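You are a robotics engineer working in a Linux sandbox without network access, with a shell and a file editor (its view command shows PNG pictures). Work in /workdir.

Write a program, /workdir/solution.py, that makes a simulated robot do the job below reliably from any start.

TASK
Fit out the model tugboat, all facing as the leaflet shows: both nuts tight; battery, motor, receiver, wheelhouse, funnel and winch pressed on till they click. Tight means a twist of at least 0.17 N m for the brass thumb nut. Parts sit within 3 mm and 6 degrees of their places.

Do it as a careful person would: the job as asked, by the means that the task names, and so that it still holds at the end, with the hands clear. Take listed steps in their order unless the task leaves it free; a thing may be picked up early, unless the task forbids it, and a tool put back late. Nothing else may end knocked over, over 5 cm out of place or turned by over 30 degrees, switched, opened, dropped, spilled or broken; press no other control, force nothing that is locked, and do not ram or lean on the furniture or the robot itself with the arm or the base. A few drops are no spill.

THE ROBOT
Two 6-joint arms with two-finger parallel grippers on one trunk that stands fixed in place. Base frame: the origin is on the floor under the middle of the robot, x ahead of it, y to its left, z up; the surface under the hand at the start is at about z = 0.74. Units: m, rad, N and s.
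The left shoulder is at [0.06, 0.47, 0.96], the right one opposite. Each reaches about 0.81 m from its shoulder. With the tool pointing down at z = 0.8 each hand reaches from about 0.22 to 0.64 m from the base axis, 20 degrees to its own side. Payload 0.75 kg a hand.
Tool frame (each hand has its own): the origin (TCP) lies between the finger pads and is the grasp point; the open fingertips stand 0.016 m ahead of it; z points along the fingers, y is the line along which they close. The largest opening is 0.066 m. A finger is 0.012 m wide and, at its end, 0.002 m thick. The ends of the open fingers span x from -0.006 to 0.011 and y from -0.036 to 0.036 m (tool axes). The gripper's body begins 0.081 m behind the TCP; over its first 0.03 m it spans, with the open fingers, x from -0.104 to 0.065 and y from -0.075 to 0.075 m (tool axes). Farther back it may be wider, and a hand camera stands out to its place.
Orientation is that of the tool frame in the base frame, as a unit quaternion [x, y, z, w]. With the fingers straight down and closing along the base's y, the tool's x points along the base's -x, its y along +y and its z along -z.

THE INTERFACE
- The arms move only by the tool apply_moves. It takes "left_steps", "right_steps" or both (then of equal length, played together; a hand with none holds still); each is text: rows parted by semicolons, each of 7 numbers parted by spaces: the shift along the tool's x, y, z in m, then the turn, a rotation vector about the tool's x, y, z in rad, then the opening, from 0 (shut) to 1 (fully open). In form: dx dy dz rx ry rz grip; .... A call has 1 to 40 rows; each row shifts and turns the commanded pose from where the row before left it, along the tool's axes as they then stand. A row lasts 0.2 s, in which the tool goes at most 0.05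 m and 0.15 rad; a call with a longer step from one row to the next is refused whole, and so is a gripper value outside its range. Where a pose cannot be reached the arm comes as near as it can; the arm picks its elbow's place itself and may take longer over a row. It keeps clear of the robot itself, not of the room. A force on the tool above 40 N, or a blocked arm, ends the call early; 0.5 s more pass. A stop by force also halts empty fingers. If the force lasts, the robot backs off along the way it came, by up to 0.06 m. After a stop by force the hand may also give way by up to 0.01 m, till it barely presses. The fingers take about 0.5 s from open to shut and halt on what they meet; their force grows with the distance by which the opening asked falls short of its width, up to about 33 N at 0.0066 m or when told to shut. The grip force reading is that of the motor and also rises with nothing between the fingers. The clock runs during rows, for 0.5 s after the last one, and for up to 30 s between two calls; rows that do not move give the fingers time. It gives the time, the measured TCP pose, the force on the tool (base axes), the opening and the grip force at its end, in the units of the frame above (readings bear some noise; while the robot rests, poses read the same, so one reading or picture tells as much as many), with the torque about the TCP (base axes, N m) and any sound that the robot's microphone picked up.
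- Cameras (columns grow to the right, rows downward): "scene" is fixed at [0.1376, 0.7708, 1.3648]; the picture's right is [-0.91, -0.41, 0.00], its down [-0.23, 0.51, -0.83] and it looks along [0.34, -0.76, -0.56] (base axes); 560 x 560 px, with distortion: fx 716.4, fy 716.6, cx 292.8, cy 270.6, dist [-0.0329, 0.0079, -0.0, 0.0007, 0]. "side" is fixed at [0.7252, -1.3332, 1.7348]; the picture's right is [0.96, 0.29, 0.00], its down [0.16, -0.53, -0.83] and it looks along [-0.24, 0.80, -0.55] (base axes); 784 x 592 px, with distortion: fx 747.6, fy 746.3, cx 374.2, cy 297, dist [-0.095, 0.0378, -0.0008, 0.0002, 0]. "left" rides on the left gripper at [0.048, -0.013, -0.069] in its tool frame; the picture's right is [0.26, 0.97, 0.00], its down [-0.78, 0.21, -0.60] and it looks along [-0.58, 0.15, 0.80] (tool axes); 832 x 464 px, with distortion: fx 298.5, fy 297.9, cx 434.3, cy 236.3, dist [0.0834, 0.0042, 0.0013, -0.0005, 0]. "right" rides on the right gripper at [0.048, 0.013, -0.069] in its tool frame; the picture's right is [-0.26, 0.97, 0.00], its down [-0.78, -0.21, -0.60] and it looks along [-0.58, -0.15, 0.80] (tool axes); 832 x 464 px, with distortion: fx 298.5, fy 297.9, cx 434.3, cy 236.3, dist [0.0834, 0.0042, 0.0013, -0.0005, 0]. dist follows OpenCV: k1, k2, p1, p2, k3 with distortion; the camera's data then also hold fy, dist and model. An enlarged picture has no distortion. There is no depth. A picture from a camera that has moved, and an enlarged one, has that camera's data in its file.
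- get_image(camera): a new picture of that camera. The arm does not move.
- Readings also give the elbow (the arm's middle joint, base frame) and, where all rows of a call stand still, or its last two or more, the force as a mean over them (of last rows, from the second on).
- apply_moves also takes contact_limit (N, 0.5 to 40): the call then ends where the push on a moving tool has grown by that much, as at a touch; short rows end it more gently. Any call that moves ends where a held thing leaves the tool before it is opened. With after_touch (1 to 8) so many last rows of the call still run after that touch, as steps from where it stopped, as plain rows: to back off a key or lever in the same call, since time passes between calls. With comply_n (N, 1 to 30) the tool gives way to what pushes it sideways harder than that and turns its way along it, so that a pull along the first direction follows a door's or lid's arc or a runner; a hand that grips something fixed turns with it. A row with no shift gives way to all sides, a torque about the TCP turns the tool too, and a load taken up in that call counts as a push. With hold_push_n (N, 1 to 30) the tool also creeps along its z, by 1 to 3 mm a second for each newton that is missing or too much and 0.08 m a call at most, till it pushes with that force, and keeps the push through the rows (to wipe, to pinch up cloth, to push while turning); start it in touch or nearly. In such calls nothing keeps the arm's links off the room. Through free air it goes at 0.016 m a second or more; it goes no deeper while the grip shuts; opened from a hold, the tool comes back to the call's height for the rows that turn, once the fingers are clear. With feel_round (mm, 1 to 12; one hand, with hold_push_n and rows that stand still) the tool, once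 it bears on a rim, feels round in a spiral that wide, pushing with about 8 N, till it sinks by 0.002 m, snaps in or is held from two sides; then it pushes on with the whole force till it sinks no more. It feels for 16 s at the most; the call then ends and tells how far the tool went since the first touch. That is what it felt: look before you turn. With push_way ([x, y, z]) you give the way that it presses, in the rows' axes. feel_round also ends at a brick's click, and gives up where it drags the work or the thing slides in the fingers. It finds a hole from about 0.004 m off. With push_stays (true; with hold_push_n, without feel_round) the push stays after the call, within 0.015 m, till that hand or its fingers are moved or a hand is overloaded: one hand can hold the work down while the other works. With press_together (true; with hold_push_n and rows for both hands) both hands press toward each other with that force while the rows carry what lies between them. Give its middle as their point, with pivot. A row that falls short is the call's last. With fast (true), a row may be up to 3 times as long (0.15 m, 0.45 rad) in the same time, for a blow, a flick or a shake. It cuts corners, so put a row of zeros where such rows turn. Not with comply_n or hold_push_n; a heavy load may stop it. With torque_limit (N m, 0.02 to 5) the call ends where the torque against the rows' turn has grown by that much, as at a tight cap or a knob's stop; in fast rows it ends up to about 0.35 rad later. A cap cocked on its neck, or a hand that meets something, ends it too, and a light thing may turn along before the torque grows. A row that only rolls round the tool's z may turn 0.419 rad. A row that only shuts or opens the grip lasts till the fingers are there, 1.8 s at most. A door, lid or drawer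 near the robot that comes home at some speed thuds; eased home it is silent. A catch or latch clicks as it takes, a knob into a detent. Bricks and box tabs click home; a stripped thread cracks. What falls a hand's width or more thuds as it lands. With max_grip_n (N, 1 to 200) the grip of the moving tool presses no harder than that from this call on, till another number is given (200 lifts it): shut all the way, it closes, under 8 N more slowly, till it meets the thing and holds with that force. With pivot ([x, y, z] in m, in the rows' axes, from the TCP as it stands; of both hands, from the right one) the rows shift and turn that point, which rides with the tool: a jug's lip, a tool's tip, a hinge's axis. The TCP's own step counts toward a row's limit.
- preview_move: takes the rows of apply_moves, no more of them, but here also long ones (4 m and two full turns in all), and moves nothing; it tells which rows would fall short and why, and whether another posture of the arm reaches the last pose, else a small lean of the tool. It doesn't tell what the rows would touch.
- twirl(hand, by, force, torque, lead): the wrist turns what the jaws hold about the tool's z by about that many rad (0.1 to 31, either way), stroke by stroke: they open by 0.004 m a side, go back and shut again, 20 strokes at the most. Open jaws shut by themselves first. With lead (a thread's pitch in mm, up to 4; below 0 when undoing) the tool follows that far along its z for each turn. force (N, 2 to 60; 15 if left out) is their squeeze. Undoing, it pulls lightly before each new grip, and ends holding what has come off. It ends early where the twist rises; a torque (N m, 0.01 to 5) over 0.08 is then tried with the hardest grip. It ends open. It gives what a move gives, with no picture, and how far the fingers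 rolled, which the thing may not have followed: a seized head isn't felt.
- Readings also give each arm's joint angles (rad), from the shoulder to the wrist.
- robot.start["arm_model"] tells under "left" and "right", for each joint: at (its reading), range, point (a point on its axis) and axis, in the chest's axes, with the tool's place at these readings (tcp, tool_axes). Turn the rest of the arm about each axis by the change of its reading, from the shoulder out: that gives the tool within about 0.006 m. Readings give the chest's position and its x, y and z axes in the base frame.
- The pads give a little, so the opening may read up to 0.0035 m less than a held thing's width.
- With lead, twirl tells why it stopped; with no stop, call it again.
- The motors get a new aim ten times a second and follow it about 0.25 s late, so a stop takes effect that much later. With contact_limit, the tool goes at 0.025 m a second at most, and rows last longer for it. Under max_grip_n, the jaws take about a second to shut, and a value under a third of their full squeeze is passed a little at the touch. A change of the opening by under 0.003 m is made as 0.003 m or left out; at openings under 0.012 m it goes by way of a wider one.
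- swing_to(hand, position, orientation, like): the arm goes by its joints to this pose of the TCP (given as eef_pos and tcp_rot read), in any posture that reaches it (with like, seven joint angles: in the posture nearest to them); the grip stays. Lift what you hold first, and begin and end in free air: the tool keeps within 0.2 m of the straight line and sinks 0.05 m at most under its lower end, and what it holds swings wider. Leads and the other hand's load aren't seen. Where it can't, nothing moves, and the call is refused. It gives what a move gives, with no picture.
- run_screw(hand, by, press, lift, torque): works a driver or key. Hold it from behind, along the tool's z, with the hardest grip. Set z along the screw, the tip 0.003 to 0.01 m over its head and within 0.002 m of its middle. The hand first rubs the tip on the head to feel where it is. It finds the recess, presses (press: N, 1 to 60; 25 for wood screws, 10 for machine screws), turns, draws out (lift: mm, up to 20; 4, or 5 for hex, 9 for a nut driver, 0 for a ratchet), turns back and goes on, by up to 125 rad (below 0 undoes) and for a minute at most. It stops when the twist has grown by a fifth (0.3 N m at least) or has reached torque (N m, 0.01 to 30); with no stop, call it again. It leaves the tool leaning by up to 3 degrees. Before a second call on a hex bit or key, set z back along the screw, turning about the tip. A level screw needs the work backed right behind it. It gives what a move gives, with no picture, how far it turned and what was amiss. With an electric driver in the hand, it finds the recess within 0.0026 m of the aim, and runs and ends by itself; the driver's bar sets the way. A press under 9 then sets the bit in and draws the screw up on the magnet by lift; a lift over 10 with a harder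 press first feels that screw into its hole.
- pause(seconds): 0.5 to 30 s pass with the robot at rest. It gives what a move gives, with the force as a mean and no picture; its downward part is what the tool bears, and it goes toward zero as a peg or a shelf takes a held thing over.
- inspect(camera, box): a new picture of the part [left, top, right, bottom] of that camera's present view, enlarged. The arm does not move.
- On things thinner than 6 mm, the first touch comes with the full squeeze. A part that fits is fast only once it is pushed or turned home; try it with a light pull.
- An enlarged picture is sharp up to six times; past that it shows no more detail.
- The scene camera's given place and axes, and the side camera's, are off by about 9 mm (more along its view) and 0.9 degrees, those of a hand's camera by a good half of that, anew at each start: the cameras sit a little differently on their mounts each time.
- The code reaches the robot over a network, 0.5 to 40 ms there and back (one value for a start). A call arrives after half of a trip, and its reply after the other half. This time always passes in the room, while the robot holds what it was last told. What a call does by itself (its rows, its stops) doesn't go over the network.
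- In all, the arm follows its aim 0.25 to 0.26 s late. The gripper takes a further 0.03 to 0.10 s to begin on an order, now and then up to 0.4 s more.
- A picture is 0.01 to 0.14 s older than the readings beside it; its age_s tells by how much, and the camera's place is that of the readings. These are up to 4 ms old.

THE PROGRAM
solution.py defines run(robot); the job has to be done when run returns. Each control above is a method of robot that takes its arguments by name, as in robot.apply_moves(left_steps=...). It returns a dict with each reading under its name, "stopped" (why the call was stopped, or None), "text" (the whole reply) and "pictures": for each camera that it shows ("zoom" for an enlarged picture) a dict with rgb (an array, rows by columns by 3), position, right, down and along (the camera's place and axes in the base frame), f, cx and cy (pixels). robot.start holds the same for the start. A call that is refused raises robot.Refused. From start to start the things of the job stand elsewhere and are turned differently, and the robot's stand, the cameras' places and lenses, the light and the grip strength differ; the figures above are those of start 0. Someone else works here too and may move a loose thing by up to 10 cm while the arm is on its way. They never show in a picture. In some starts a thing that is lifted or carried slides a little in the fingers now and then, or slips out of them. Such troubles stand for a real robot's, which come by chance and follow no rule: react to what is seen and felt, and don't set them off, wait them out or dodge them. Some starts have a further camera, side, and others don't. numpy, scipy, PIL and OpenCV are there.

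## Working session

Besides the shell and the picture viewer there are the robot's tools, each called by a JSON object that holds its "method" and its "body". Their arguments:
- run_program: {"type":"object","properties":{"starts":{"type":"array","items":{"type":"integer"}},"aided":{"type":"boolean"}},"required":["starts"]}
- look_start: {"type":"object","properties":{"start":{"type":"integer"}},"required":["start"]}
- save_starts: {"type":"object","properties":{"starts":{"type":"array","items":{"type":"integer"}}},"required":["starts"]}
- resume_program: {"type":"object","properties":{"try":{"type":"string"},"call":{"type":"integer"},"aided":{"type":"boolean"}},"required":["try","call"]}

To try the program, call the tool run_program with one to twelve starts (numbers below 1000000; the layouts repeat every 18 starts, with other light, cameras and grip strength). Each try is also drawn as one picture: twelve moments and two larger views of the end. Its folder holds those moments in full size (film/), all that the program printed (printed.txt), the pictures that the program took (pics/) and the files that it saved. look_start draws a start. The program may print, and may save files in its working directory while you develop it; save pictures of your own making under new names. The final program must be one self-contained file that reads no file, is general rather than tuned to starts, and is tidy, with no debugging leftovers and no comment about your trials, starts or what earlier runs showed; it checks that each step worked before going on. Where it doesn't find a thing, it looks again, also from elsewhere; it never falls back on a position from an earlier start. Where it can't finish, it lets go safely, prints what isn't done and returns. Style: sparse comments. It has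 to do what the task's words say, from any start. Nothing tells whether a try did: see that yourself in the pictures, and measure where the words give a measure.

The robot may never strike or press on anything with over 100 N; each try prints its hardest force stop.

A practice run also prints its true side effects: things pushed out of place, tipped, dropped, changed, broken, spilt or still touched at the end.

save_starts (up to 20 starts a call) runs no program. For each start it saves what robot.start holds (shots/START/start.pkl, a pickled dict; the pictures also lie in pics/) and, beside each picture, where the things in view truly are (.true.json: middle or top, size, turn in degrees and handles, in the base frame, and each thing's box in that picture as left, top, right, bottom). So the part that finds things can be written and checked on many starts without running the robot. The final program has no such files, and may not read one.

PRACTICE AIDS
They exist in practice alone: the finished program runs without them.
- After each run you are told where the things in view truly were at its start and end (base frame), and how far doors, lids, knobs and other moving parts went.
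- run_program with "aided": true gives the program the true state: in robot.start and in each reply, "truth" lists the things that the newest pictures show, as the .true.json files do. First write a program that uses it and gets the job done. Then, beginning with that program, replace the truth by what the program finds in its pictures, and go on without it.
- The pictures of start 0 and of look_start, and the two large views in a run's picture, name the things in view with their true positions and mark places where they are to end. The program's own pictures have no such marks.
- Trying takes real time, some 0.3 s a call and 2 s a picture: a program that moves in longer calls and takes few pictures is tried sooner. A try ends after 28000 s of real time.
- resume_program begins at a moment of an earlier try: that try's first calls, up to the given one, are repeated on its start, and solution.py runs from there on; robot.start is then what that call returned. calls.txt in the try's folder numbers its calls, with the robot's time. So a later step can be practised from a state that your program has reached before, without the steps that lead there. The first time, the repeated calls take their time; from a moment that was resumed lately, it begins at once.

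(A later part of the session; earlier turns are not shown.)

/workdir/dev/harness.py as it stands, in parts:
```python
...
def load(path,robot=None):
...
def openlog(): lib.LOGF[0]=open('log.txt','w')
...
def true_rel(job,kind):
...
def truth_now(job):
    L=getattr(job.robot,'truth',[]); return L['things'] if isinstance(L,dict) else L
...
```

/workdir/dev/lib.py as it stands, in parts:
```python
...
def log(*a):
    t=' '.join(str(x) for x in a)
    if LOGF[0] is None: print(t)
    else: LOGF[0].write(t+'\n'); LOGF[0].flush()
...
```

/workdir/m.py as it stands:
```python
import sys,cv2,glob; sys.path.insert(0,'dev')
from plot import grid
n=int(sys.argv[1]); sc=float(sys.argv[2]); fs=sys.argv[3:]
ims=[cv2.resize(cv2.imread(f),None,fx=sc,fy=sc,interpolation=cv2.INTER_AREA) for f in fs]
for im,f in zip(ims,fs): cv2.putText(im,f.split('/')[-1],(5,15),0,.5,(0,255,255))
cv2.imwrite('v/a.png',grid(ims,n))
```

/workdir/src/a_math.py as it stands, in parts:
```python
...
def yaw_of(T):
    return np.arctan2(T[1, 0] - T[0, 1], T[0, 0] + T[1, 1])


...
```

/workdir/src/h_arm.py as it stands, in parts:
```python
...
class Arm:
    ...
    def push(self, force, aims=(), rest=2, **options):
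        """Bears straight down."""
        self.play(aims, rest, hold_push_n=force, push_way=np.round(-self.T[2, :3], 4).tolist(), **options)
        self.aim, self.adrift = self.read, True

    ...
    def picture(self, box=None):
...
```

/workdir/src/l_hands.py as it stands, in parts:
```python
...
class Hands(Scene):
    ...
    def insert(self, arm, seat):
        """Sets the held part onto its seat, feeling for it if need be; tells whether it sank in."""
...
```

```bash
cd /workdir && cat src/i_find.py src/ia_recognise.py; nproc; free -g
```

```text
# ---------------------------------------------------------------- finding things

def camera(view):
    calibration = view.arm.calibration
    return calibration.tool(view.q) @ calibration.mount


def own_fingers(view):
    return [(fingers(round(view.width, 4)), inv(view.arm.calibration.mount))]


def doubt(view, T, cov):
    """Covariance, in its own axes, of the pose in which the view should show a thing at T."""
    calibration = view.arm.calibration
    J = adjoint(inv(T) @ camera(view))
    slopes = calibration.slopes(view.q)
    return J @ (slopes @ calibration.cov @ slopes.T + SHAKE) @ J.T + cov


def visible(view, P):
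    """Where the view shows the points P, and which of them it shows clear of the fingers."""
    if not hasattr(view, 'hidden'):
        uv = np.stack(np.meshgrid(*(np.arange(0, n + 6, 6) for n in view.size)), -1)
        hit = cast(own_fingers(view), view.rays(uv))[3].reshape(uv.shape[:2]) >= 0
        view.hidden = cv2.dilate(hit.astype(np.float32), np.ones((3, 3)))
    X = apply(inv(camera(view)), P)
    uv = view.project(X)
    return uv, view.inside(uv) & (X[..., 2] > 0.02) & (sample(view.hidden, uv / 6) < 0.1)


def plan_grid(step):
    return np.stack(np.meshgrid(np.arange(0.12, 0.9, step), np.arange(-0.8, 0.8, step), TABLE, indexing='ij'), -1)[:, :, 0]


def flatten(view, P):
    """The view's tones at the points P of a level plane, and the weight that each deserves."""
    uv, shown = visible(view, P)
    sight = camera(view)[:3, 3] - P
    steep = sight[..., 2] / norm(sight)
    return sample(view.blurred(0.8), uv), shown * (steep > 0.45) * steep ** 4


def greenness(tone, weight):
    green = tone @ np.array([-0.5, 1, -0.5], np.float32)
    return np.clip((green - np.median(green[weight > 0])) / 0.08 - 1, -0.3, 1)


def contrast(tone, weight):
    light = tone.mean(2)
    return np.clip(light - cv2.GaussianBlur(light, (0, 0), 4), -0.3, 0.3)


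DECK_PATTERN = greenness, [(inset(OUTLINE, -15), -1), (OUTLINE, 1), (box(-75, 69, -22, 22, 0, 0)[[0, 2, 6, 4], :2], -1)]
HULL_PATTERN = contrast, [(inset(OUTLINE, -2), -1), (inset(OUTLINE, 4.3), 1), (inset(OUTLINE, 11), 0)]


def match(pattern, views, height, foot=0.0, keep=6):
    """Likely poses of a boat-shaped thing whose pattern lies at a height over its foot."""
    feature, shapes = pattern
    step, half = 3 * MM, 64
    P = plan_grid(step) + UP * (foot + height)
    total, weights = 0, 1e-3
    for view in views:
        tone, weight = flatten(view, P)
        if weight.any():
            total, weights = total + feature(tone, weight) * weight, weights + weight
    image = np.pad(np.broadcast_to(total / weights, P.shape[:2]).astype(np.float32), half)
    found = []
    for yaw in np.arange(0, 360, 3) * DEG:
        template = np.zeros((2 * half + 1, 2 * half + 1), np.uint8) + 128
        for outline, value in shapes:
            corners = outline @ rot(UP * yaw)[:2, :2].T * MM / step + half
            cv2.fillPoly(template, [np.round(corners[:, ::-1] * 16).astype(np.int32)], 128 + 100 * value, cv2.LINE_AA, 4)
        score = cv2.matchTemplate(image, template.astype(np.float32) - 128, cv2.TM_CCORR)
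        at = np.unravel_index(score.argmax(), score.shape)
        found.append((score[at], flat(P[at] - UP * height, yaw)))
    peaks = [f for i, f in enumerate(found) if f[0] >= max(found[i - 1][0], found[(i + 1) % len(found)][0])]
    return [T for _, T in sorted(peaks, key=lambda f: -f[0])[:keep]]


def settle(model, views, T, cov, others=()):
    """Fits a model near the pose T (camera's axes), searching as widely as the covariance calls for."""
    view = views[0]
    points = model.points[::len(model.points) // 40 + 1]
    sigmas = np.linalg.cholesky(cov + 1e-12 * np.eye(6)).T
    uv = view.project(apply(T, points))
    near = view.inside(uv, -50)
    if not near.any():
        return Fit(T, np.zeros((6, 6)), 0.0, 0)
    moves = np.array([view.project(apply(nudge(T, d), points[near])) - uv[near] for d in sigmas])
    radius = 2.5 * np.sqrt((moves ** 2).sum((0, 2)).mean())
    starts = [T]
    if radius > 10:
        turn = np.sqrt(np.trace(cov[3:, 3:]))
        turns = np.arange(-int(min(2 * turn, 0.25) / 0.05), int(min(2 * turn, 0.25) / 0.05) + 1) * 0.05
        starts += [S for _, S in slide(model, view, T, min(radius, 90), others, turns, sigma=2.5 if radius < 30 else 4)]
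    reaches = (6, 4, 3) if radius < 6 else (10, 6, 3) if radius < 30 else (20, 12, 6, 3)
    fits = [fit(model, views, S, cov * 4, others, reaches, prior=T) for S in starts]
    stiffness = np.linalg.inv(cov * 4)
    return max(fits, key=lambda f: f.support * np.sqrt(f.count) / (1 + gap(T, f.T) @ stiffness @ gap(T, f.T) / 40))


def find_fingers(views):
    """Fits the fingers to the mean of one hand's views, in which all else blurs away."""
    view = copy.copy(views[0])
    view.rgb = np.uint8(np.mean([v.rgb for v in views], 0))
    model, mount = fingers(round(view.width, 4)), view.arm.calibration.nominal
    cov = adjoint(mount) @ spread(7, 7, 7, 0.8, 0.8, 0.8) @ adjoint(mount).T
    starts = [S for d in itertools.product((-5, 5), (-5, 5), (-13, -5, 3, 11))
              for _, S in slide(model, view, inv(mount @ shift(*np.multiply(d, MM))), 60, sigma=4, keep=1)]
    return max((fit(model, [view], pose(mount[:3, :3].T, S[:3, 3]), cov, (), (20, 12, 6, 3, 3), inv(mount)) for S in starts),
               key=lambda found: found.support)



# ---------------------------------------------------------------- telling the loose parts apart

CELL, DOT, SKETCH, BEARINGS = 3 * MM, 2 * MM, 21, 36


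def unhidden(view, P, things):
    uv, shown = visible(view, P)
    for thing in things:
        back = inv(thing.T)
        shown[shown] = thing.model.entry(apply(back, camera(view)[:3, 3]), apply(back, P[shown]), 7 * MM)[0] > 1
    return uv, shown


def worth(view, P, things):
    """How good a look the view has at the points P."""
    uv, shown = unhidden(view, P, things)
    sight = camera(view)[:3, 3] - P
    steep = sight[..., 2] / norm(sight)
    return uv, shown * (steep > 0.45) * steep ** 2 * 0.3 / np.maximum(norm(sight), 0.2)


def oddness(tone):
    light = tone.mean(-1)
    return np.hypot(norm(tone - light[..., None]) / 0.13, light / np.where(light > 0, 0.4, 0.6))


def find_ground(view, things):
    """Gives the view its tones relative to the bare table's, and how unlike bare table each pixel is."""
    P = plan_grid(0.01)
    uv, shown = unhidden(view, P[(P[..., 0] > 0.22) & (P[..., 0] < 0.66) & (np.abs(P[..., 1]) < 0.38)], things)
    tone, edges = view.blurred(1.0), norm(view.field(0))
    ground = np.median(sample(tone, uv[shown]), 0) if shown.sum() > 20 else np.log(np.add(TABLE_GREY, 24))
    small, busy = (cv2.resize(a, None, fx=0.125, fy=0.125, interpolation=cv2.INTER_AREA) for a in (tone, edges))
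    for _ in range(3):
        weight = np.float32((busy < 0.1) & (oddness(small - ground) < 0.7))[..., None] + 1e-4
        ground = (cv2.GaussianBlur(weight * small + 1e-3 * ground, (0, 0), 6)
                  / (cv2.GaussianBlur(weight, (0, 0), 6)[..., None] + 1e-3))
    view.relative = tone - cv2.resize(np.float32(ground), tuple(view.size))
    odd = np.minimum(np.maximum(oddness(view.relative) ** 2, 3 * edges), 1)
    view.clutter = cv2.morphologyEx(np.float32(odd), cv2.MORPH_CLOSE, np.ones((9, 9)))


def clutter_map(views, things):
    """The share of the views in which each cell of the table is not bare, and how well the cell is seen."""
    total, weights = 0, 0
    for view in views:
        uv, weight = worth(view, plan_grid(CELL) + UP * 4 * MM, things)
        total, weights = total + weight * sample(view.clutter, uv), weights + weight
    return (total + 1e-3) / (weights + 1e-3), weights


def disc(diameter):
    return cv2.getStructuringElement(cv2.MORPH_ELLIPSE, (int(diameter / CELL) | 1,) * 2)


def broad(mask, diameter):
    return cv2.morphologyEx(np.uint8(mask), cv2.MORPH_OPEN, disc(diameter)) > 0


def distance(mask):
    """From each cell to the mask's edge; below 0 inside."""
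    return (cv2.distanceTransform(np.uint8(~mask), cv2.DIST_L2, 5) - cv2.distanceTransform(np.uint8(mask), cv2.DIST_L2, 5)) * CELL


def clearance(things, P):
    return np.min([thing.model.room(apply(inv(thing.T), P)) for thing in things], 0)


class Table:
    """The table top, and what else than the known things stands on it."""

    LOW, SLOPE = 0.085, 1.8

    def __init__(self, views, things):
        P = plan_grid(CELL)
        share, weight = clutter_map(views, things)
        known = clearance(things, P + UP * 2 * MM) < 12 * MM
        labels = cv2.connectedComponents(np.uint8(~broad(share > 0.6, 0.014) | known), connectivity=4)[1]
        bare = labels == np.bincount(labels[known]).argmax()
        top = np.zeros(bare.shape, np.uint8)
        cv2.fillConvexPoly(top, np.int32(cv2.boxPoints(cv2.minAreaRect(cv2.findNonZero(np.uint8(broad(bare, 0.03)))))), 1)
        self.corner = P[0, 0, :2]
        self.edge = -distance(top > 0)
        apart = (distance(known) > 0.035) & (self.edge > 0.045)
        loose = clearance([thing for thing in things if thing.kind in SMALL] + things[:1], P + UP * 2 * MM) < 0.024
        self.other = distance(broad(~bare & ~known & ~loose & (top > 0), 0.075) | broad(~bare & apart, 0.03))
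        self.spots = P[(self.edge > 0) & broad((share > 0.65) & (weight > 0.02), 0.015) & ~known
                       & ~broad((share > 0.6) & ~known, 0.12)]
        self.bare = np.float32((share < 0.55) | known)

    def at(self, grid, P):
        return sample(grid, ((P[..., :2] - self.corner) / CELL)[..., ::-1])

    def room(self, P):
        """Level distance from the other things, which are taken to be the taller the broader they are."""
        height = P[..., 2] - TABLE
        return self.at(self.other, P) + (height > self.LOW) * height / self.SLOPE


def screen(middle, sight, half):
    """A square of dots facing along the sight, and its axes."""
    right = np.cross(UP, sight) / norm(np.cross(UP, sight))
    axes = np.array([np.cross(sight, right), right])
    return middle + (np.indices((2 * half + 1,) * 2).transpose(1, 2, 0) - half) @ axes * DOT, axes


def traits(tone):
    """Hue, lightness and edges of a small picture, each kept within bounds."""
    tone = cv2.GaussianBlur(np.float32(tone), (0, 0), 0.6)
    hue = tone[..., :3] @ np.array([[0.7, -0.4], [0, 0.8], [-0.7, -0.4]])
    light = tone[..., :3].mean(2)
    gx, gy = np.gradient(tone, axis=(0, 1))
    xx, yy, xy = (gx * gx).sum(2), (gy * gy).sum(2), (gx * gy).sum(2)
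    edges = np.dstack([xx - yy, 2 * xy]) / (xx + yy + 0.09 ** 2)[..., None]
    return np.float32(np.dstack([hue / np.hypot(norm(hue), 0.3)[..., None], 0.6 * light / np.hypot(light, 0.6), edges]))


@functools.lru_cache(60)
def sketches(model, slope, far):
    """The traits of a model seen from each bearing at a slope, and the dots that tell of it."""
    looks, windows = [], []
    for bearing in np.arange(BEARINGS) * 2 * np.pi / BEARINGS:
        sight = rot(UP * bearing) @ [np.cos(slope), 0, np.sin(slope)]
        dots = screen(UP * 15 * MM, sight, SKETCH)[0]
        t, face = (a.reshape(dots.shape[:2]) for a in model.entry(UP * 15 * MM + far * sight, dots.reshape(-1, 3)))
        hit = np.isfinite(t)
        looks.append(traits(np.dstack([model.tones[face] - np.log(np.add(TABLE_GREY, 24)), 0 * hit + 0.4]) * hit[..., None]))
        windows.append(cv2.dilate(np.float32(hit), cv2.getStructuringElement(cv2.MORPH_ELLIPSE, (9, 9))))
    looks, windows = np.array(looks), np.array(windows)
    return looks.reshape(BEARINGS, -1), (looks ** 2).sum(3).reshape(BEARINGS, -1), windows.reshape(BEARINGS, -1)


def likeness(models, views, spots, things):
    """For spots close together: how much each model, at each yaw, looks like what the views show."""
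    middle = spots.mean(0) + UP * 15 * MM
    near = middle + box(-12, 12, -12, 12, -12, 0) * MM
    ranked = sorted(((worth(view, near, things)[1].mean(), i) for i, view in enumerate(views)), reverse=True)
    total, weights = np.zeros((len(spots), len(models), BEARINGS)), 0.03
    for weight, i in ranked[:5]:
        if weight <= 0.2 * ranked[0][0]:
            break
        sight = camera(views[i])[:3, 3] - middle
        dots, axes = screen(middle, sight / norm(sight), SKETCH + 12)
        uv, shown = unhidden(views[i], dots - sight / norm(sight) * 5 * MM, things)
        seen = traits(sample(views[i].relative, visible(views[i], dots)[0])) * shown[..., None]
        corners = np.round((spots - spots.mean(0)) @ axes.T / DOT).astype(int).clip(-12, 12) + 12
        seen, power, shown = (np.array([a[r:r + 2 * SKETCH + 1, c:c + 2 * SKETCH + 1].ravel() for r, c in corners])
                              for a in (seen, (seen ** 2).sum(2), np.float32(shown)))
        slope = min(round(np.arcsin(sight[2] / norm(sight)) / DEG / 10) * 10, 88) * DEG
        order = (round(np.arctan2(sight[1], sight[0]) / (2 * np.pi) * BEARINGS) - np.arange(BEARINGS)) % BEARINGS
        for k, model in enumerate(models):
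            looks, powers, windows = sketches(model, slope, 0.3 if norm(sight) > 0.19 else 0.12)
            due = shown @ powers.T
            share = weight * (due / powers.sum(1)) ** 2
            alike = seen @ looks.T / np.sqrt((due + 1) * (power @ windows.T + 0.15 * due + 1))
            total[:, k] += (share * alike)[:, order]
            weights = weights + np.eye(len(models))[k][:, None] * share[:, None, order]
    return total / weights


def has_bore(views, T, things):
    """Tells a thumb nut from a domed one by the dark hole in its top."""
    centres = apply(T, level(np.indices((7, 7)).reshape(2, -1).T - 3, 16) * MM)
    total, weights = 0, 1e-3
    for view in views:
        uv, weight = worth(view, centres, things)
        if weight.min() > 0:
            light = view.relative.mean(2)
            around = sample(light, visible(view, centres[:, None] + circle(0, 7 * MM, n=10))[0])
            total += weight.mean() * np.clip((around.min(1) - sample(light, uv)).max(), 0, 0.4)
            weights += weight.mean()
    return total / weights > 0.2


def tiles(spots):
    labels = np.unique((spots - spots.min(0, initial=9)) // (0.0331, 0.0331, 0.012), axis=0, return_inverse=True)[1].ravel()
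    return [spots[labels == label] for label in set(labels)]


def recognise(views, spots, table, things):
    """What stands at the spots, the likeliest first: (likeness, kind, pose)."""
    guesses, found = [], []
    for group in tiles(spots):
        score = likeness([kind.model for kind in SMALL], views, group, things)
        for k, kind in enumerate(SMALL):
            spot, yaw = np.unravel_index(score[:, k].argmax(), score[:, k].shape)
            bare = table.at(table.bare, group[spot] + circle(0, kind.radius + 18 * MM)).mean()
            guesses.append((score[spot, k, yaw] - 0.15 * (1 - bare), kind, flat(group[spot], yaw * 2 * np.pi / BEARINGS)))
    for score, kind, T in sorted(guesses, key=lambda guess: -guess[0]):
        if score > 0.25 and all(norm((T - S)[:2, 3]) > 0.7 * (kind.radius + other.radius) + 4 * MM for _, other, S in found):
            found.append((score, kind, T))
    return [(score, kind, T) for score, kind, T in found if kind is not NUT or has_bore(views, T, things)]


def guess_poses(kind, rests, views, spots, things, count):
    """The likeliest distinct ways for a part to lie at one of the spots, in one of its first so many rests:
    (rest, level pose) pairs."""
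    guesses, kept = [], []
    for group in tiles(spots):
        score = likeness(kind.resting[:rests], views, group, things)
        best = score.max(0)
        for rest, yaw in np.argwhere((best >= np.roll(best, 1, 1)) & (best > np.roll(best, -1, 1)) & (best > 0.12)):
            guesses.append((best[rest, yaw], rest, flat(group[score[:, rest, yaw].argmax()], yaw * 2 * np.pi / BEARINGS)))
    for _, rest, T in sorted(guesses, key=lambda guess: -guess[0]):
        if len(kept) < count and all(kind.unlike(T @ kind.rests[rest], S @ kind.rests[other]) > 1 for other, S in kept):
            kept.append((rest, T))
    return kept


def resemblance(view, model, T, size, others):
    """How far the view differs from one of the others alone in the way that a model at T would make it differ.
    Poses are in the camera's axes; the last of the others is the fingers."""
    middle = apply(T, (model.low.min(0) + model.high.max(0)) / 2)
    ticks = np.linspace(-size, size, 61)
    X = middle + np.stack(np.meshgrid(ticks, ticks), -1) @ np.linalg.svd(middle[None])[2][1:]
    (_, tone, _, index), (_, behind, _, _) = (cast(things, X.reshape(-1, 3)) for things in ([(model, T), *others], others))
    uv, index, grey = view.project(X), index.reshape(X.shape[:2]), np.log(np.add(TABLE_GREY, 24))
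    window = (norm(X - middle) < size) & view.inside(uv) & (cv2.dilate(np.uint8(index == len(others)), np.ones((5, 5))) == 0)
    bare = traits(behind.reshape(X.shape) - grey)
    due = (traits(np.dstack([tone.reshape(X.shape) - grey, 0.3 * (index == 0)])) - bare)[window]
    seen = (traits(sample(view.relative, uv)) - bare)[window]
    return (due * seen).sum() / np.sqrt(((due ** 2).sum() + 3) * ((seen ** 2).sum() + 3))

2
               total        used        free      shared  buff/cache   available
Mem:               3           0           3           0           0           3
Swap:              0           0           0
```

```bash
cd /workdir && ls runs/038_start17 | head -80 | tr '\n' ' '; echo; awk '/===== receiver/,/===== deck/' runs/038_start17/log.txt | cut -c1-260 | head -60; sed -n 420,436p runs/038_start17/calls.txt | cut -c1-200
```

```text
calls.txt done_123.pkl done_262.pkl done_307.pkl done_374.pkl done_421.pkl done_476.pkl done_501.pkl done_615.pkl done_737.pkl done_762.pkl done_812.pkl done_855.pkl film film.png found.pkl log.txt o047_lying.jpg o055_held.jpg o068_lying.jpg o083_lying.jpg o091_held.jpg o102_lying.jpg o110_held.jpg o112_hover.jpg o114_hover.jpg o123_seated.jpg o128_lying.jpg o136_held.jpg o149_lying.jpg o156_held.jpg o158_hover.jpg o160_hover.jpg o175_hover.jpg o177_hover.jpg o187_hover.jpg o189_hover.jpg o199_hover.jpg o201_hover.jpg o221_lying.jpg o229_held.jpg o241_lying.jpg o248_held.jpg o250_hover.jpg o252_hover.jpg o262_seated.jpg o266_lying.jpg o274_held.jpg o286_lying.jpg o294_held.jpg o296_hover.jpg o298_hover.jpg o311_lying.jpg o318_held.jpg o332_lying.jpg o341_held.jpg o343_hover.jpg o345_hover.jpg o361_seated.jpg o379_lying.jpg o387_held.jpg o400_lying.jpg o408_held.jpg o410_hover.jpg o412_hover.jpg o421_seated.jpg o434_lying.jpg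 o443_held.jpg o455_lying.jpg o464_held.jpg o466_hover.jpg o468_hover.jpg o482_lying.jpg o490_held.jpg o492_hover.jpg o501_seated.jpg o506_lying.jpg o513_held.jpg o526_lying.jpg o536_held.jpg 
===== receiver call 421 t 1071
plan receiver left w 22 tilt -30 skew -10 cost 4.3 5.6
  #424 apply_moves {} | stopped in row 24 (left hand): the force on the tool passed its limit at 56 N (the readings are from after the stop); the commanded pose is now the measured one
TROUBLE the hand is held up on its way
plan receiver left w 22 tilt -30 skew -10 cost 4.3 5.6
  #427 apply_moves {} | stopped in row 11 (left hand): the force on the tool passed its limit at 52 N (the readings are from after the stop); the commanded pose is now the measured one
TROUBLE the hand is held up on its way
plan receiver left w 22 tilt -30 skew -10 cost 4.3 5.6
  #430 apply_moves {} | stopped in row 11 (left hand): the force on the tool passed its limit at 97 N (the readings are from after the stop); the commanded pose is now the measured one
TROUBLE the hand is held up on its way
plan receiver left w 22 tilt -30 skew -10 cost 4.3 5.6
seek receiver 1.17/0 1.16/0 0.67/0 0.00/0
   lower [-0.6  1.2 42. ] [-0.3  0.1 -0.6] 0.0 0.38
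   lower [-0.7  1.1 17.3] [-0.5  0.1 -0.2] 0.0 0.99
   lower [-1.2  0.2  7.9] [-0.1  0.2  0.1] 0.0 1.22
   lower [-1.3 -0.1  2. ] [ 0.1 -0.   0.3] 0.0 1.12
   lower [-0.3  0.1  1.4] [ 0.1 -0.   0.2] 1.8 1.11
   lower [ 0.1  1.9 -0.4] [-0.2  0.1 -0. ] 0.0 1.21
   lower [ 0.  -0.8 -0.5] [ 0.3 -0.3 -0.4] 0.0 1.01
shut 0.0211 0.022 [ 0.1  -1.12  0.29  0.22 -0.4  -0.52]
held receiver 0.28 111 [ 0.36 -0.26  0.04  0.15  0.01 -0.4 ] slid 0.62 109 [ 0.   -2.25  1.31  0.7  -0.11 -2.23]
onward 12.1 5.6 0.1
   lower [-3.7 -0.1 24.2] [ 1.2  0.1 -0.5] 0.0 0.76
   lower [ 0.4  0.4 11.5] [-0.1  0.3  0.1] 0.0 0.98
   lower [1.  0.3 5.5] [-0.3  0.3 -0.1] 0.0 1.07
   lower [-0.9 -0.4  0.7] [ 0.2 -0.3 -0.1] 0.0 1.06
set [-1.66 -0.15  0.52 -0.32  0.4  -0.06] [-2.7   0.1   2.42]
plan receiver left w 32 tilt 0 skew 0 cost 0.0 0.8
seek receiver 1.24/0 1.24/0 0.55/0 0.00/1
   lower [-1.7 -1.4 38.8] [-0.   0.7  0.2] 0.0 1.14
   lower [-1.7  0.2 18.1] [-0.3  0.6  0.1] 0.0 1.11
   lower [ 0.3 -0.3  9.6] [-0.  -0.1  0.1] 0.0 1.02
   lower [ 0.5 -0.5  4.3] [-0.  -0.2  0.1] 0.0 1.13
   lower [-2.7  0.5 -1.7] [-0.2  0.7 -0.1] 0.0 0.61
   lower [-2.3  0.3 -1.6] [-0.1  0.7  0. ] 0.0 0.57
   lower [ 0.9 -0.6 -1.4] [ 0.1 -0.2  0. ] 0.0 0.49
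shut 0.0312 0.032 [-1.79 -0.45  1.58  0.05 -0.45 -0.08]
held receiver 0.78 169 [0.86 0.19 0.14 0.14 0.03 0.19] slid 0.79 173 [ 0.67  0.3   0.53  0.69 -0.03  0.5 ]
onward 0.9 inf 0.06
held receiver 0.7 169 [ 0.88  0.06  0.07  0.07 -0.07  0.09] slid 0.7 172 [ 0.74  0.35  0.47  1.11 -0.37  0.64]
locate hull 0.66 530 [ 5.77  4.71  0.33  0.11  0.03 -0.19]
held receiver 0.62 170 [ 0.75  0.1   0.06  0.08  0.15 -0.07] slid 0.64 172 [ 0.72  0.38  0.43  1.24 -0.33  0.44]
locate hull 0.54 454 [-0.16  0.11  0.22  0.14  0.05  0.03]
== checkpoint over_468 call 468
   lower [ 0.   1.7 15. ] [0.3 0.6 0.4] 0.0 1.38
   lower [-0.3 -1.   6.6] [0.3 0.  0. ] 0.0 1.02
   lower [ 0.3 -1.   3.3] [-0.1 -0.2  0. ] 0.0 1.27
   lower [-0.2 -0.3 -0.1] [ 0.  -0.1 -0. ] 0.0 1.25
at [ 0.23 -0.18  7.56 -0.02 -0.07  0.01] [ 0.35 -0.4   1.25]
at [ 0.49 -0.17  1.06 -0.01 -0.05  0.03] [ 0.48 -0.23  1.02]
at [ 0.49 -0.17  1.06 -0.01 -0.05  0.03] [ 0.48 -0.23  1.02]
  #473 apply_moves {'hold_push_n': 14} | heard: snap
pressed 14 [364.6 224.5 796.3] [-3.99  2.88 16.26]
TRUE receiver [ -2.07   1.35  23.   180.  ] tilt 0
== checkpoint done_476 call 476
===== deck call 476 t 1290
420 891.4 s apply_moves
421 891.4 s get_image
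422 911.9 s apply_moves
423 912.7 s swing_to
424 918.3 s apply_moves
425 938.3 s apply_moves
426 939.1 s swing_to
427 942.3 s apply_moves
428 962.4 s apply_moves
429 963.2 s swing_to
430 965.9 s apply_moves
431 985.1 s apply_moves
432 986.0 s swing_to
433 988.9 s apply_moves
434 988.9 s get_image
435 990.9 s apply_moves
436 992.3 s apply_moves
```

```bash
cd /workdir && awk '/===== winch/,0' runs/038_start12/log.txt | grep -v "^   lower" | cut -c1-200 | head -90; ls runs/038_start12 | grep -E "^o(7|8)" | tr '\n' ' '
```

```text
===== winch call 717 t 1869
plan winch right w 28 tilt 5 skew 0 cost 0.0 1.2
seek winch 1.05/0 1.04/0 0.51/0 0.50/0 0.00/0
shut 0.0272 0.028 [-1.   -0.67 -0.72 -0.19 -0.17 -0.38]
held winch 0.52 123 [ 0.36 -0.2   0.02  0.14 -0.15  0.29] slid 0.53 121 [ 0.3   0.01  0.57  0.56 -0.94  0.98]
onward 1.2 inf 0.03
held winch 0.46 123 [ 0.38 -0.22  0.01 -0.01 -0.12  0.27] slid 0.48 122 [ 0.49 -0.1   0.02  0.09 -0.64  0.74]
locate deck 0.89 473 [ 0.12  0.35  1.57 -0.2   0.16 -0.05]
== checkpoint over_733 call 733
at [ 0.57 -0.01  5.01 -0.33 -0.53 -0.13] [-1.16 -1.69  5.1 ]
at [ 0.57 -0.01  5.01 -0.33 -0.53 -0.13] [-1.32 -1.55  3.79]
at [ 0.57 -0.01  5.01 -0.33 -0.53 -0.13] [-1.32 -1.55  3.79]
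pressed 14 [376.1   3.  869.6] [-4.23 -6.72 12.63]
pressed 22 [376.4   3.5 869.2] [ -7.83 -11.21  19.22]
pressed 27 [376.    7.4 863.5] [ -9.43 -12.82  22.42]
locate deck 0.88 428 [ 0.58  0.37  1.15 -0.13  0.17  0.07]
locate winch 0.56 108 [-0.04 -0.69 -0.16 -0.13 -0.13  0.84]
pressed 4 [376.1   4.4 885.8] [2.04 2.36 4.07]
pressed 14 [375.9   5.  885.5] [-1.3  -2.11 10.87]
pressed 22 [375.9   5.8 885.5] [-5.91 -8.57 19.1 ]
pressed 27 [376.2   6.2 885.5] [ -8.96 -13.17  26.62]
pressed 30 [376.5   6.6 885.5] [-10.65 -16.33  30.36]
plan winch left w 28 tilt 5 skew 0 cost 0.7 0.9
seek winch 1.10/2 1.10/1 0.71/102 0.68/94 0.67/163
shut 0.0272 0.028 [-1.44 -0.48  2.45 -0.1  -0.15 -0.1 ]
held winch 0.52 180 [ 0.45  0.9  -0.   -0.54  0.3   0.02] slid 0.5 181 [ 0.47  0.81 -0.25 -0.84  0.69 -0.02]
onward 4.6 5.0 0.09
held winch 0.53 173 [ 0.47  0.9  -0.03 -0.42  0.3   0.04] slid 0.53 172 [ 0.48  0.77 -0.24 -0.93  0.63 -0.06]
locate deck 0.93 309 [-0.45 -0.19  0.29  0.05  0.23  0.06]
== checkpoint over_776 call 776
at [-0.31  0.24 10.29  0.59 -0.66  0.06] [ 0.68 -0.42  1.4 ]
at [-0.22 -0.28  5.3   0.51 -0.57  0.23] [-0.66  1.07  6.64]
at [-0.22 -0.28  5.3   0.51 -0.57  0.23] [-0.66  1.07  6.64]
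pressed 14 [376.8  11.8 865.5] [-1.91  2.77 14.03]
pressed 22 [376.7  10.6 864.4] [-4.88  6.33 19.28]
pressed 27 [376.6   9.5 858.6] [-7.21  9.39 23.65]
locate deck 0.93 381 [ 0.72  0.23  0.11 -0.02  0.2  -0.03]
locate winch 0.7 136 [ 0.36  0.18  0.73 -0.92 -0.13 -0.08]
pressed 4 [375.8   9.8 879.4] [ 2.94 -3.88  2.03]
pressed 14 [375.9   8.6 879. ] [-0.92  1.1  11.06]
pressed 22 [375.8   8.  878.9] [-5.44  8.05 19.61]
pressed 27 [376.    7.6 878.9] [-7.96 12.08 26.99]
pressed 30 [376.3   7.2 878.8] [-9.36 13.66 30.23]
plan winch left w 28 tilt 5 skew 0 cost 0.8 0.9
seek winch 1.08/2 1.07/1 0.82/165 0.67/92 0.65/95
shut 0.0272 0.028 [-0.16 -0.29  0.89 -0.12 -0.02 -0.13]
held winch 0.52 176 [ 0.34  0.96  0.02 -0.17  0.1   0.66] slid 0.52 174 [ 0.4   1.01 -0.37 -0.06  0.52  0.87]
onward 1.0 5.0 0.04
held winch 0.52 176 [ 0.34  0.97  0.03 -0.17  0.11  0.62] slid 0.53 172 [ 0.35  0.93 -0.08 -0.27  0.29  0.63]
locate deck 0.94 312 [0.94 0.07 0.2  0.01 0.17 0.17]
== checkpoint over_815 call 815
at [-0.12 -0.08 10.56  0.11 -0.21 -0.11] [ 0.3  -0.7   0.74]
at [-1.25 -0.75  6.16 -0.06 -0.04 -0.1 ] [-0.03  0.03  6.46]
at [-1.25 -0.75  6.16 -0.06 -0.04 -0.1 ] [-0.03  0.03  6.46]
pressed 14 [377.5   7.9 867.4] [-1.52  1.32 13.4 ]
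pressed 22 [377.1   4.9 863.9] [-3.09  2.81 17.67]
pressed 27 [377.    2.5 861.1] [-4.82  5.14 23.95]
locate deck 0.92 377 [ 0.33  0.32  0.24  0.01  0.15 -0.06]
locate winch 0.65 140 [ 0.36 -0.    0.58 -1.22 -0.21 -0.28]
pressed 4 [376.8   9.4 879.3] [ 2.95 -3.66  1.8 ]
pressed 14 [377.2   8.4 879.3] [-0.62  1.48 11.33]
pressed 22 [376.9   7.6 879. ] [-5.63  7.65 19.27]
pressed 27 [377.2   7.2 879. ] [-8.36 12.33 26.51]
pressed 30 [377.6   6.7 878.9] [-10.03  14.38  30.44]
plan winch left w 28 tilt 5 skew 0 cost 0.8 0.9
seek winch 1.06/2 1.05/1 0.68/165 0.67/94 0.65/91
shut 0.0272 0.028 [ 0.63 -0.16 -0.4  -0.05  0.09  0.06]
held winch 0.49 172 [-0.35  0.83  0.02 -0.18  0.7  -0.28] slid 0.55 159 [-0.27  0.21 -1.04 -1.56  2.36 -0.92]
onward 1.0 5.0 0.04
held winch 0.49 172 [-0.36  0.81  0.03 -0.21  0.69 -0.29] slid 0.53 164 [-0.41  0.9  -0.29 -0.1   1.68 -0.26]
locate deck 0.94 304 [ 1.04  0.18  0.18 -0.02  0.29  0.11]
== checkpoint over_854 call 854
at [ 0.5  -0.22  7.16 -0.   -0.36  0.06] [ 0.22 -0.66  0.69]
at [-0.87 -0.41  6.07 -0.17 -0.2   0.07] [-0.95  1.66  7.19]
at [-0.87 -0.41  6.07 -0.17 -0.2   0.07] [-0.95  1.66  7.19]
pressed 14 [377.5   6.9 868.1] [-1.65  3.07 13.29]
pressed 22 [377.4   6.4 863.5] [-3.48  5.63 17.42]
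pressed 27 [377.5   4.6 859.8] [-7.52 10.88 23.2 ]
locate deck 0.92 371 [ 0.56  0.61  0.1   0.02  0.23 -0.02]
locate winch 0.63 130 [ 0.54  0.13  0.91 -1.33 -0.39  0.95]
pressed 4 [378.4   9.2 879.4] [ 3.05 -3.66  2.4 ]
pressed 14 [378.7   8.3 879.3] [-0.79  1.54 11.29]
pressed 22 [378.8   7.9 879.2] [-5.7   7.8  19.23]
pressed 27 [378.    6.4 879.1] [-8.95 12.88 26.85]
pressed 30 [378.2   6.1 879.1] [-9.41 13.92 30.2 ]
plan winch left w 28 tilt 5 skew 0 cost 0.8 1.0
seek winch 1.09/1 1.09/5 0.84/168 0.71/93 0.69/103
shut 0.0272 0.028 [ 0.02 -0.27  0.03 -0.38  0.1  -0.08]
held winch 0.52 172 [ 0.47  0.98  0.04 -0.34 -0.03  0.03] slid 0.57 167 [ 0.46  0.86  0.16 -0.68 -0.18  0.12]
onward 1.0 5.0 0.04
o705_held.jpg o707_hover.jpg o723_lying.jpg o730_held.jpg o733_hover.jpg o747_seated.jpg o765_lying.jpg o774_held.jpg o776_hover.jpg o787_seated.jpg o804_lying.jpg o813_held.jpg o815_hover.jpg o827_seated.jpg o844_lying.jpg o852_held.jpg o854_hover.jpg o868_seated.jpg o887_lying.jpg o894_held.jpg o896_hover.jpg 
```

```bash
cd /workdir && python3 m.py 2 0.62 runs/038_start12/o733_hover.jpg runs/038_start12/o747_seated.jpg runs/038_start12/o765_lying.jpg runs/038_start12/o774_held.jpg; grep -n "snap\|click" runs/038_start12/log.txt | tail; grep -h -A8 "===== winch" runs/038_start17/log.txt | head -3; awk '/===== winch/,0' runs/038_start17/log.txt | grep -v "^   lower" | cut -c1-200 | tail -12; cat runs/038_start12/printed.txt | head -30
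```

```text
188:  #237 apply_moves {'hold_push_n': 27} | heard: snap
231:  #280 apply_moves {'hold_push_n': 22} | heard: snap
310:  #356 apply_moves {'hold_push_n': 22} | heard: snap
557:  #642 apply_moves {'hold_push_n': 22} | heard: snap
625:  #714 apply_moves {'hold_push_n': 14} | heard: snap
===== winch call 812 t 2203
plan winch right w 28 tilt -15 skew 0 cost 0.6 4.7
seek winch 1.10/0 1.09/0 0.54/0 0.51/0 0.00/0
locate deck 0.84 297 [-1.61 -0.29  1.08 -0.03 -0.23  0.04]
== checkpoint over_848 call 848
at [-0.2  -0.08 10.46  0.74 -1.94 -0.34] [ 3.04 -3.94 -0.53]
at [-1.35 -0.65  7.15  0.27 -1.28 -0.31] [ 2.44 -2.59 -0.18]
  #850 apply_moves {'hold_push_n': 5, 'feel_round': 4} | the left tool went since the first touch: [-0.0024, 0.0035, -0.0055] stopped in row 2 (left hand): it sank and bears again, or is held from two
at [ 1.16  0.43  0.78  0.27 -0.96 -0.19] [ 0.4  -0.96  5.7 ]
pressed 14 [379.   95.3 863.3] [-5.88  7.03 14.04]
  #852 apply_moves {'hold_push_n': 22} | heard: snap
pressed 22 [378.9  95.3 862.5] [-8.59  9.92 20.84]
TRUE winch [  2.03   0.29  11.   179.  ] tilt 3
== checkpoint done_855 call 855
undone [] t 2376
GAVE UP the winch could not be fitted: no grasp on the winch leads on
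undone ['winch']
```

View /workdir/v/a.png

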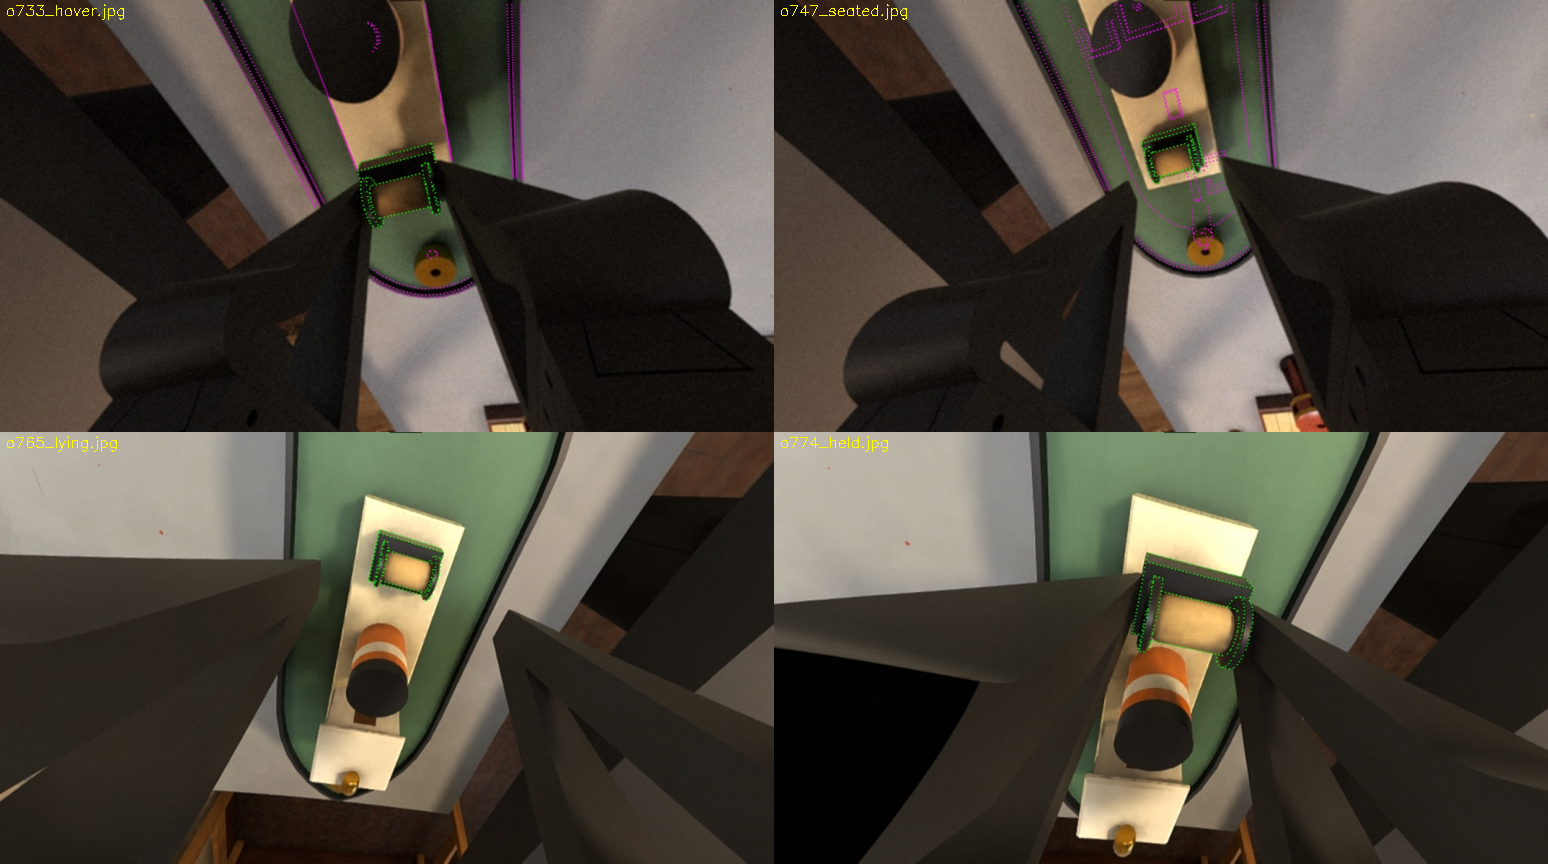

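```bash
cd /workdir && cat > solution.py <<'EOF'
import sys; sys.path.insert(0,'/workdir/dev')
from harness import *
def tr(job,arm,tag):
    v=arm.picture(); true_rel(job,WINCH); 
    for t in truth_now(job):
        if 'winch' in t['name'] or 'deck' in t['name']: log(tag,t['name'],t['centre'],t['foot_top_z'],t['yaw'],t['tilt'])
    return v
def run(robot):
    openlog(); job=load('/workdir/runs/038_start12/over_733.pkl',robot)
    thing,seat,arm=job.now
    tr(job,arm,'over'); log('seat',(job.hull.T@seat)[:3,3],yaw_of(job.hull.T@seat)/DEG,'held',arm.held.T[:3,3])
    job.insert(arm,seat); tr(job,arm,'in'); log('held',arm.held.T[:3,3])
    arm.push(5,feel_round=4); tr(job,arm,'felt'); log('held',arm.held.T[:3,3])
    for f in (14,22,27):
        arm.push(f,rest=6); tr(job,arm,f'p{f}'); log('held',arm.held.T[:3,3],arm.snapped)
EOF
```

```text
(no output)
```

{"method": "resume_program", "body": {"try": "038_start12", "call": 733, "aided": true}}

```text
start 12: the program ran to its end; ended at 1587 s after 14 calls; force stops 0; side effects: tg deck is still touched; tg winch is still touched; picture: runs/039_start12/film.png
truly, at the start (base frame, m): open tugboat hull middle [0.468, 0.062, 0.788], turned -92.0 degrees; green tugboat deck middle [0.287, 0.06, 0.754], turned -89.0 degrees; blue rudder servo middle [0.566, -0.092, 0.754], turned 7.0 degrees; ballast bar middle [0.463, -0.201, 0.748], turned 94.0 degrees; ballast bar middle [0.398, -0.157, 0.748], turned -149.0 degrees; yellow battery pack middle [0.319, 0.269, 0.754], turned 89.0 degrees; drive motor middle [0.571, 0.282, 0.755], turned -112.0 degrees; red radio receiver middle [0.449, 0.29, 0.748], turned -84.0 degrees; brass thumb nut middle [0.721, -0.176, 0.748], turned 77.0 degrees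; brass thumb nut middle [0.254, -0.213, 0.748], turned -165.0 degrees; white wheelhouse middle [0.576, 0.179, 0.762], turned 9.0 degrees; orange funnel middle [0.575, -0.035, 0.761], turned 177.0 degrees; towing winch middle [0.409, -0.238, 0.753], turned 175.0 degrees; tugboat leaflet middle [0.748, 0.111, 0.873], turned -92.0 degrees; capstan drum middle [0.443, -0.39, 0.778], turned -90.0 degrees
truly, at the end (base frame, m): open tugboat hull middle [0.375, 0.06, 0.788], turned -91.0 degrees; green tugboat deck middle [0.374, 0.06, 0.836], turned -91.0 degrees; blue rudder servo middle [0.393, -0.039, 0.792], turned -91.0 degrees; ballast bar middle [0.409, 0.083, 0.786], turned 89.0 degrees; ballast bar middle [0.341, 0.084, 0.786], turned -91.0 degrees; yellow battery pack middle [0.375, 0.093, 0.793], turned -91.0 degrees; drive motor middle [0.374, 0.012, 0.793], turned -91.0 degrees; red radio receiver middle [0.376, 0.147, 0.786], turned -91.0 degrees; brass thumb nut middle [0.376, 0.181, 0.834], turned 42.0 degrees; brass thumb nut middle [0.373, -0.069, 0.834], turned 62.0 degrees; white wheelhouse middle [0.375, 0.107, 0.866], turned -91.0 degrees; orange funnel middle [0.374, 0.053, 0.865], turned 103.0 degrees; towing winch middle [0.373, 0.007, 0.857], turned -91.0 degrees; tugboat leaflet middle [0.748, 0.111, 0.873], turned -92.0 degrees; capstan drum middle [0.443, -0.39, 0.778], turned -90.0 degrees
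```

```bash
cd /workdir && cat runs/039_start12/log.txt | cut -c1-220
```

```text
TRUE winch [-0.71  0.92 22.    0.  ] tilt 1
over green tugboat deck [0.374, 0.06, 0.836] [0.822, 0.851] -91.0 0
over towing winch [0.374, 0.007, 0.878] [0.865, 0.891] -91.0 1
seat [0.37558695 0.00771119 0.84443799] -90.95723346558545 held [0.3764196  0.00728764 0.86487644]
   lower [ 0.8 -0.4 10.4] [ 0.3 -0.9 -0.3] 0.0 0.78
   lower [-0.2  1.2  6. ] [ 0.6 -0.6  0. ] 0.0 0.87
   lower [-0.7  0.2  1.4] [ 0.5 -0.7  0.1] 0.0 0.45
   lower [-0.4  0.4  0.6] [ 0.5 -0.7  0.1] 1.3 1.3
at [-0.41 -0.45 10.61 -0.49 -0.68 -0.05] [0.51 0.72 1.3 ]
at [-1.35  0.4   6.42 -0.18 -0.38 -0.12] [0.13 0.11 5.4 ]
at [-1.35  0.4   6.42 -0.18 -0.38 -0.12] [0.13 0.11 5.4 ]
TRUE winch [-2.71  0.89  8.    0.  ] tilt 1
in green tugboat deck [0.374, 0.06, 0.836] [0.822, 0.851] -91.0 0
in towing winch [0.374, 0.009, 0.864] [0.851, 0.877] -91.0 1
held [0.37602693 0.0090317  0.8508638 ]
  #740 apply_moves {'hold_push_n': 5, 'feel_round': 4} | the right tool went since the first touch: [-0.0006, -0.0019, -0.0058] stopped in row 2 (right hand): it sank and bears again, or is held from two sides; the comma
TRUE winch [-0.69 -0.07  2.    0.  ] tilt 1
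felt green tugboat deck [0.374, 0.06, 0.836] [0.822, 0.851] -91.0 0
felt towing winch [0.373, 0.007, 0.858] [0.845, 0.871] -91.0 1
held [0.37529578 0.00708439 0.8447893 ]
TRUE winch [-0.69 -0.07  2.    0.  ] tilt 1
p14 green tugboat deck [0.374, 0.06, 0.836] [0.822, 0.851] -91.0 0
p14 towing winch [0.373, 0.007, 0.858] [0.845, 0.871] -91.0 1
held [0.37566842 0.00737311 0.84455577] False
TRUE winch [-0.71  0.92  2.    0.  ] tilt 0
p22 green tugboat deck [0.374, 0.06, 0.836] [0.822, 0.851] -91.0 0
p22 towing winch [0.374, 0.007, 0.858] [0.845, 0.871] -91.0 0
held [0.37588649 0.00754873 0.84439672] False
  #746 apply_moves {'hold_push_n': 27} | heard: snap
TRUE winch [-0.67 -1.07  1.    0.  ] tilt 1
p27 green tugboat deck [0.374, 0.06, 0.836] [0.822, 0.851] -91.0 0
p27 towing winch [0.373, 0.007, 0.857] [0.844, 0.87] -91.0 1
held [0.37577749 0.00844309 0.84206145] True
```

```bash
cd /workdir && grep -v "^   lower" runs/038_start2/log.txt | cut -c1-170 | head -70
```

```text
found thu74 rec72 thu71 ser67 bat65 win62 fun57 whe57 mot53 bal51 bal45 bat38 bat36 bal32 bal28 rec28 bal28 bal28 bal27 rec25
== checkpoint found call 52
===== ballast bar call 52 t 185
plan deck left w 44 tilt 0 skew 0 cost 0.0 54.5
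locate deck 0.9 659 [-0.03 -0.43  1.01  0.17 -0.18  0.17]
shut 0.0432 0.044 [ 0.77 -0.02 -0.62 -0.01 -0.01 -0.01]
held deck 0.82 864 [-0.53 -0.05 -0.2   0.14  0.05  0.07] slid 0.83 860 [-0.65 -0.05 -0.22  0.13  0.03  0.07]
set [ 0.12 -0.54  1.34  0.1   0.11  0.06] [-0.31  0.68  1.1 ]
locate deck 0.83 600 [ 0.73  0.05  1.15  0.07 -0.1  -0.17]
room [-0.092  0.     0.   ] -0.048 0.015
plan hull left w 5 tilt 0 skew 0 cost 0.0 0.0
locate hull 0.76 910 [-0.2  -0.2   0.32  0.15 -0.15 -0.06]
shut 0.004 0.005 [ 0.09 -0.06 -0.   -0.22  0.01  0.32]
   drag [-25.    0.1  -0.1] [-0.5 -0.7  1. ]
   drag [-32.6  -3.9  -0.2] [ 7.37 -3.56 -3.21]
   drag [-28.3  -2.4  -0. ] [ 6.82 -2.8  -3.96]
   drag [-16.6   1.2  -0.5] [ 6.04 -2.62 -3.98]
   drag [-0.1  0.2 -0.2] [ 5.84 -2.44 -4.41]
   drag [-0.1  0.2 -0.2] [ 5.84 -2.44 -4.41]
locate hull 0.77 846 [-0.55 -0.61  0.62  0.18 -0.24  0.79]
plan ballast bar left w 44 tilt -20 skew 0 cost 2.4 3.8
seek ballast bar 0.85/0 0.84/0 0.32/0 0.00/0
shut 0.043 0.044 [ 1.8   0.44  1.14 -0.25  0.87 -0.32]
held ballast bar 0.7 136 [-0.02  0.38  0.02 -0.02 -0.06 -0.11] slid 0.7 140 [ 0.28  0.65  0.31 -0.1  -1.13  0.91]
onward 6.6 5.2 0.06
set [-0.13  1.11  0.51  0.12  0.   -0.13] [-0.8   0.26  2.12]
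plan ballast bar left w 44 tilt 5 skew 0 cost 0.0 0.8
seek ballast bar 0.95/0 0.95/0 0.18/0 0.00/1
shut 0.043 0.044 [-0.53  0.68  0.6   0.19 -0.23  0.24]
held ballast bar 0.65 159 [-0.02 -0.52  0.03  0.11  0.07 -0.01] slid 0.68 157 [-0.29 -0.41  0.36  0.11  1.4  -0.48]
onward 0.8 inf 0.02
held ballast bar 0.62 159 [ 0.01 -0.54  0.04  0.07 -0.06 -0.08] slid 0.62 159 [ 0.02 -0.52  0.16  0.01 -0.1  -0.07]
locate hull 0.66 1006 [-0.07 -0.45  0.21  0.21 -0.03  0.06]
held ballast bar 0.71 159 [ 0.01 -0.55  0.05  0.   -0.03 -0.08] slid 0.71 159 [-0.09 -0.52  0.24 -0.11  0.4  -0.23]
locate hull 0.6 988 [ 0.13  0.02  0.15  0.24 -0.02 -0.06]
== checkpoint over_123 call 123
at [-0.25 -0.04  6.33  0.    0.29  0.1 ] [-0.11  0.16  0.47]
at [ 0.15  0.51  4.01 -0.01  0.17 -0.02] [-1.49  0.92  3.89]
  #128 apply_moves {'hold_push_n': 5, 'feel_round': 4} | the left tool went since the first touch: [-0.002, 0.0016, -0.004] stopped in row 2 (left hand): it sank and bear
at [-1.41 -1.23  0.2   0.79 -0.22  0.19] [-0.12 -0.22  5.91]
pressed 4 [453.9 199.7 801.6] [-0.15  0.05  3.92]
locate hull 0.65 1033 [-0.4  -0.63  0.46  0.17 -0.18  0.18]
locate ballast bar 0.61 102 [ 0.05  0.07  0.36 -0.63 -0.18 -0.26]
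TRUE ballast bar [ -0.1   -0.26   0.   179.  ] tilt 0
== checkpoint done_133 call 133
===== ballast bar call 133 t 372
plan ballast bar right w 44 tilt 10 skew 0 cost 0.7 5.7
seek ballast bar 0.66/0 0.66/0 0.00/0
shut 0.043 0.044 [-1.29  0.41  3.32  0.5  -0.82  0.35]
held ballast bar 0.45 147 [-0.04 -0.22  0.06  0.3   0.15  0.59] slid 0.48 146 [-0.03  0.16  0.87  0.84 -0.07  0.86]
onward inf 5.7 0.11
set [-0.42 -0.51 -0.72 -0.64  0.13  0.38] [-1.4  -1.47  0.69]
plan ballast bar left w 44 tilt 5 skew 0 cost 1.0 0.7
seek ballast bar 0.89/0 0.89/0 0.32/0 0.00/1
shut 0.043 0.044 [ 0.28 -0.27 -0.28 -0.36 -0.85  0.11]
held ballast bar 0.65 154 [0.03 0.03 0.04 0.17 0.05 0.25] slid 0.66 152 [-0.22  0.15  0.33  0.24  1.24 -0.17]
onward 0.6 inf 0.02
held ballast bar 0.53 153 [ 0.3   0.59 -0.06  0.35  0.07  0.05] slid 0.64 150 [-0.25  0.34 -1.9   1.65  1.41 -0.28]
locate hull 0.65 762 [-0.35  0.42  0.63 -0.04 -0.13  0.06]
held ballast bar 0.51 150 [-0.    0.02 -0.    0.08 -0.   -0.05] slid 0.52 151 [-0.41  1.2   0.53  3.25  1.83 -0.75]
locate hull 0.58 943 [-0.14 -0.53  0.3  -0.18 -0.28  0.01]
== checkpoint over_169 call 169
at [-0.    0.34  4.78 -0.07 -0.17 -0.41] [-0.42  0.77  0.39]
at [-0.82 -0.63  0.53 -0.3  -0.04 -0.42] [-0.56  0.83  1.81]
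at [-0.82 -0.63  0.53 -0.3  -0.04 -0.42] [-0.56  0.83  1.81]
pressed 4 [393.5 194.3 804.9] [-0.66  1.03  6.15]
locate hull 0.62 869 [ 0.09  0.32  0.56 -0.12 -0.18 -0.08]
locate ballast bar 0.39 104 [ 0.64  3.25 -0.82 -0.75  0.11  0.12]
room [-0.052  0.     0.   ] 0.015 0.047
plan hull left w 5 tilt 0 skew 0 cost 0.0 0.0
```

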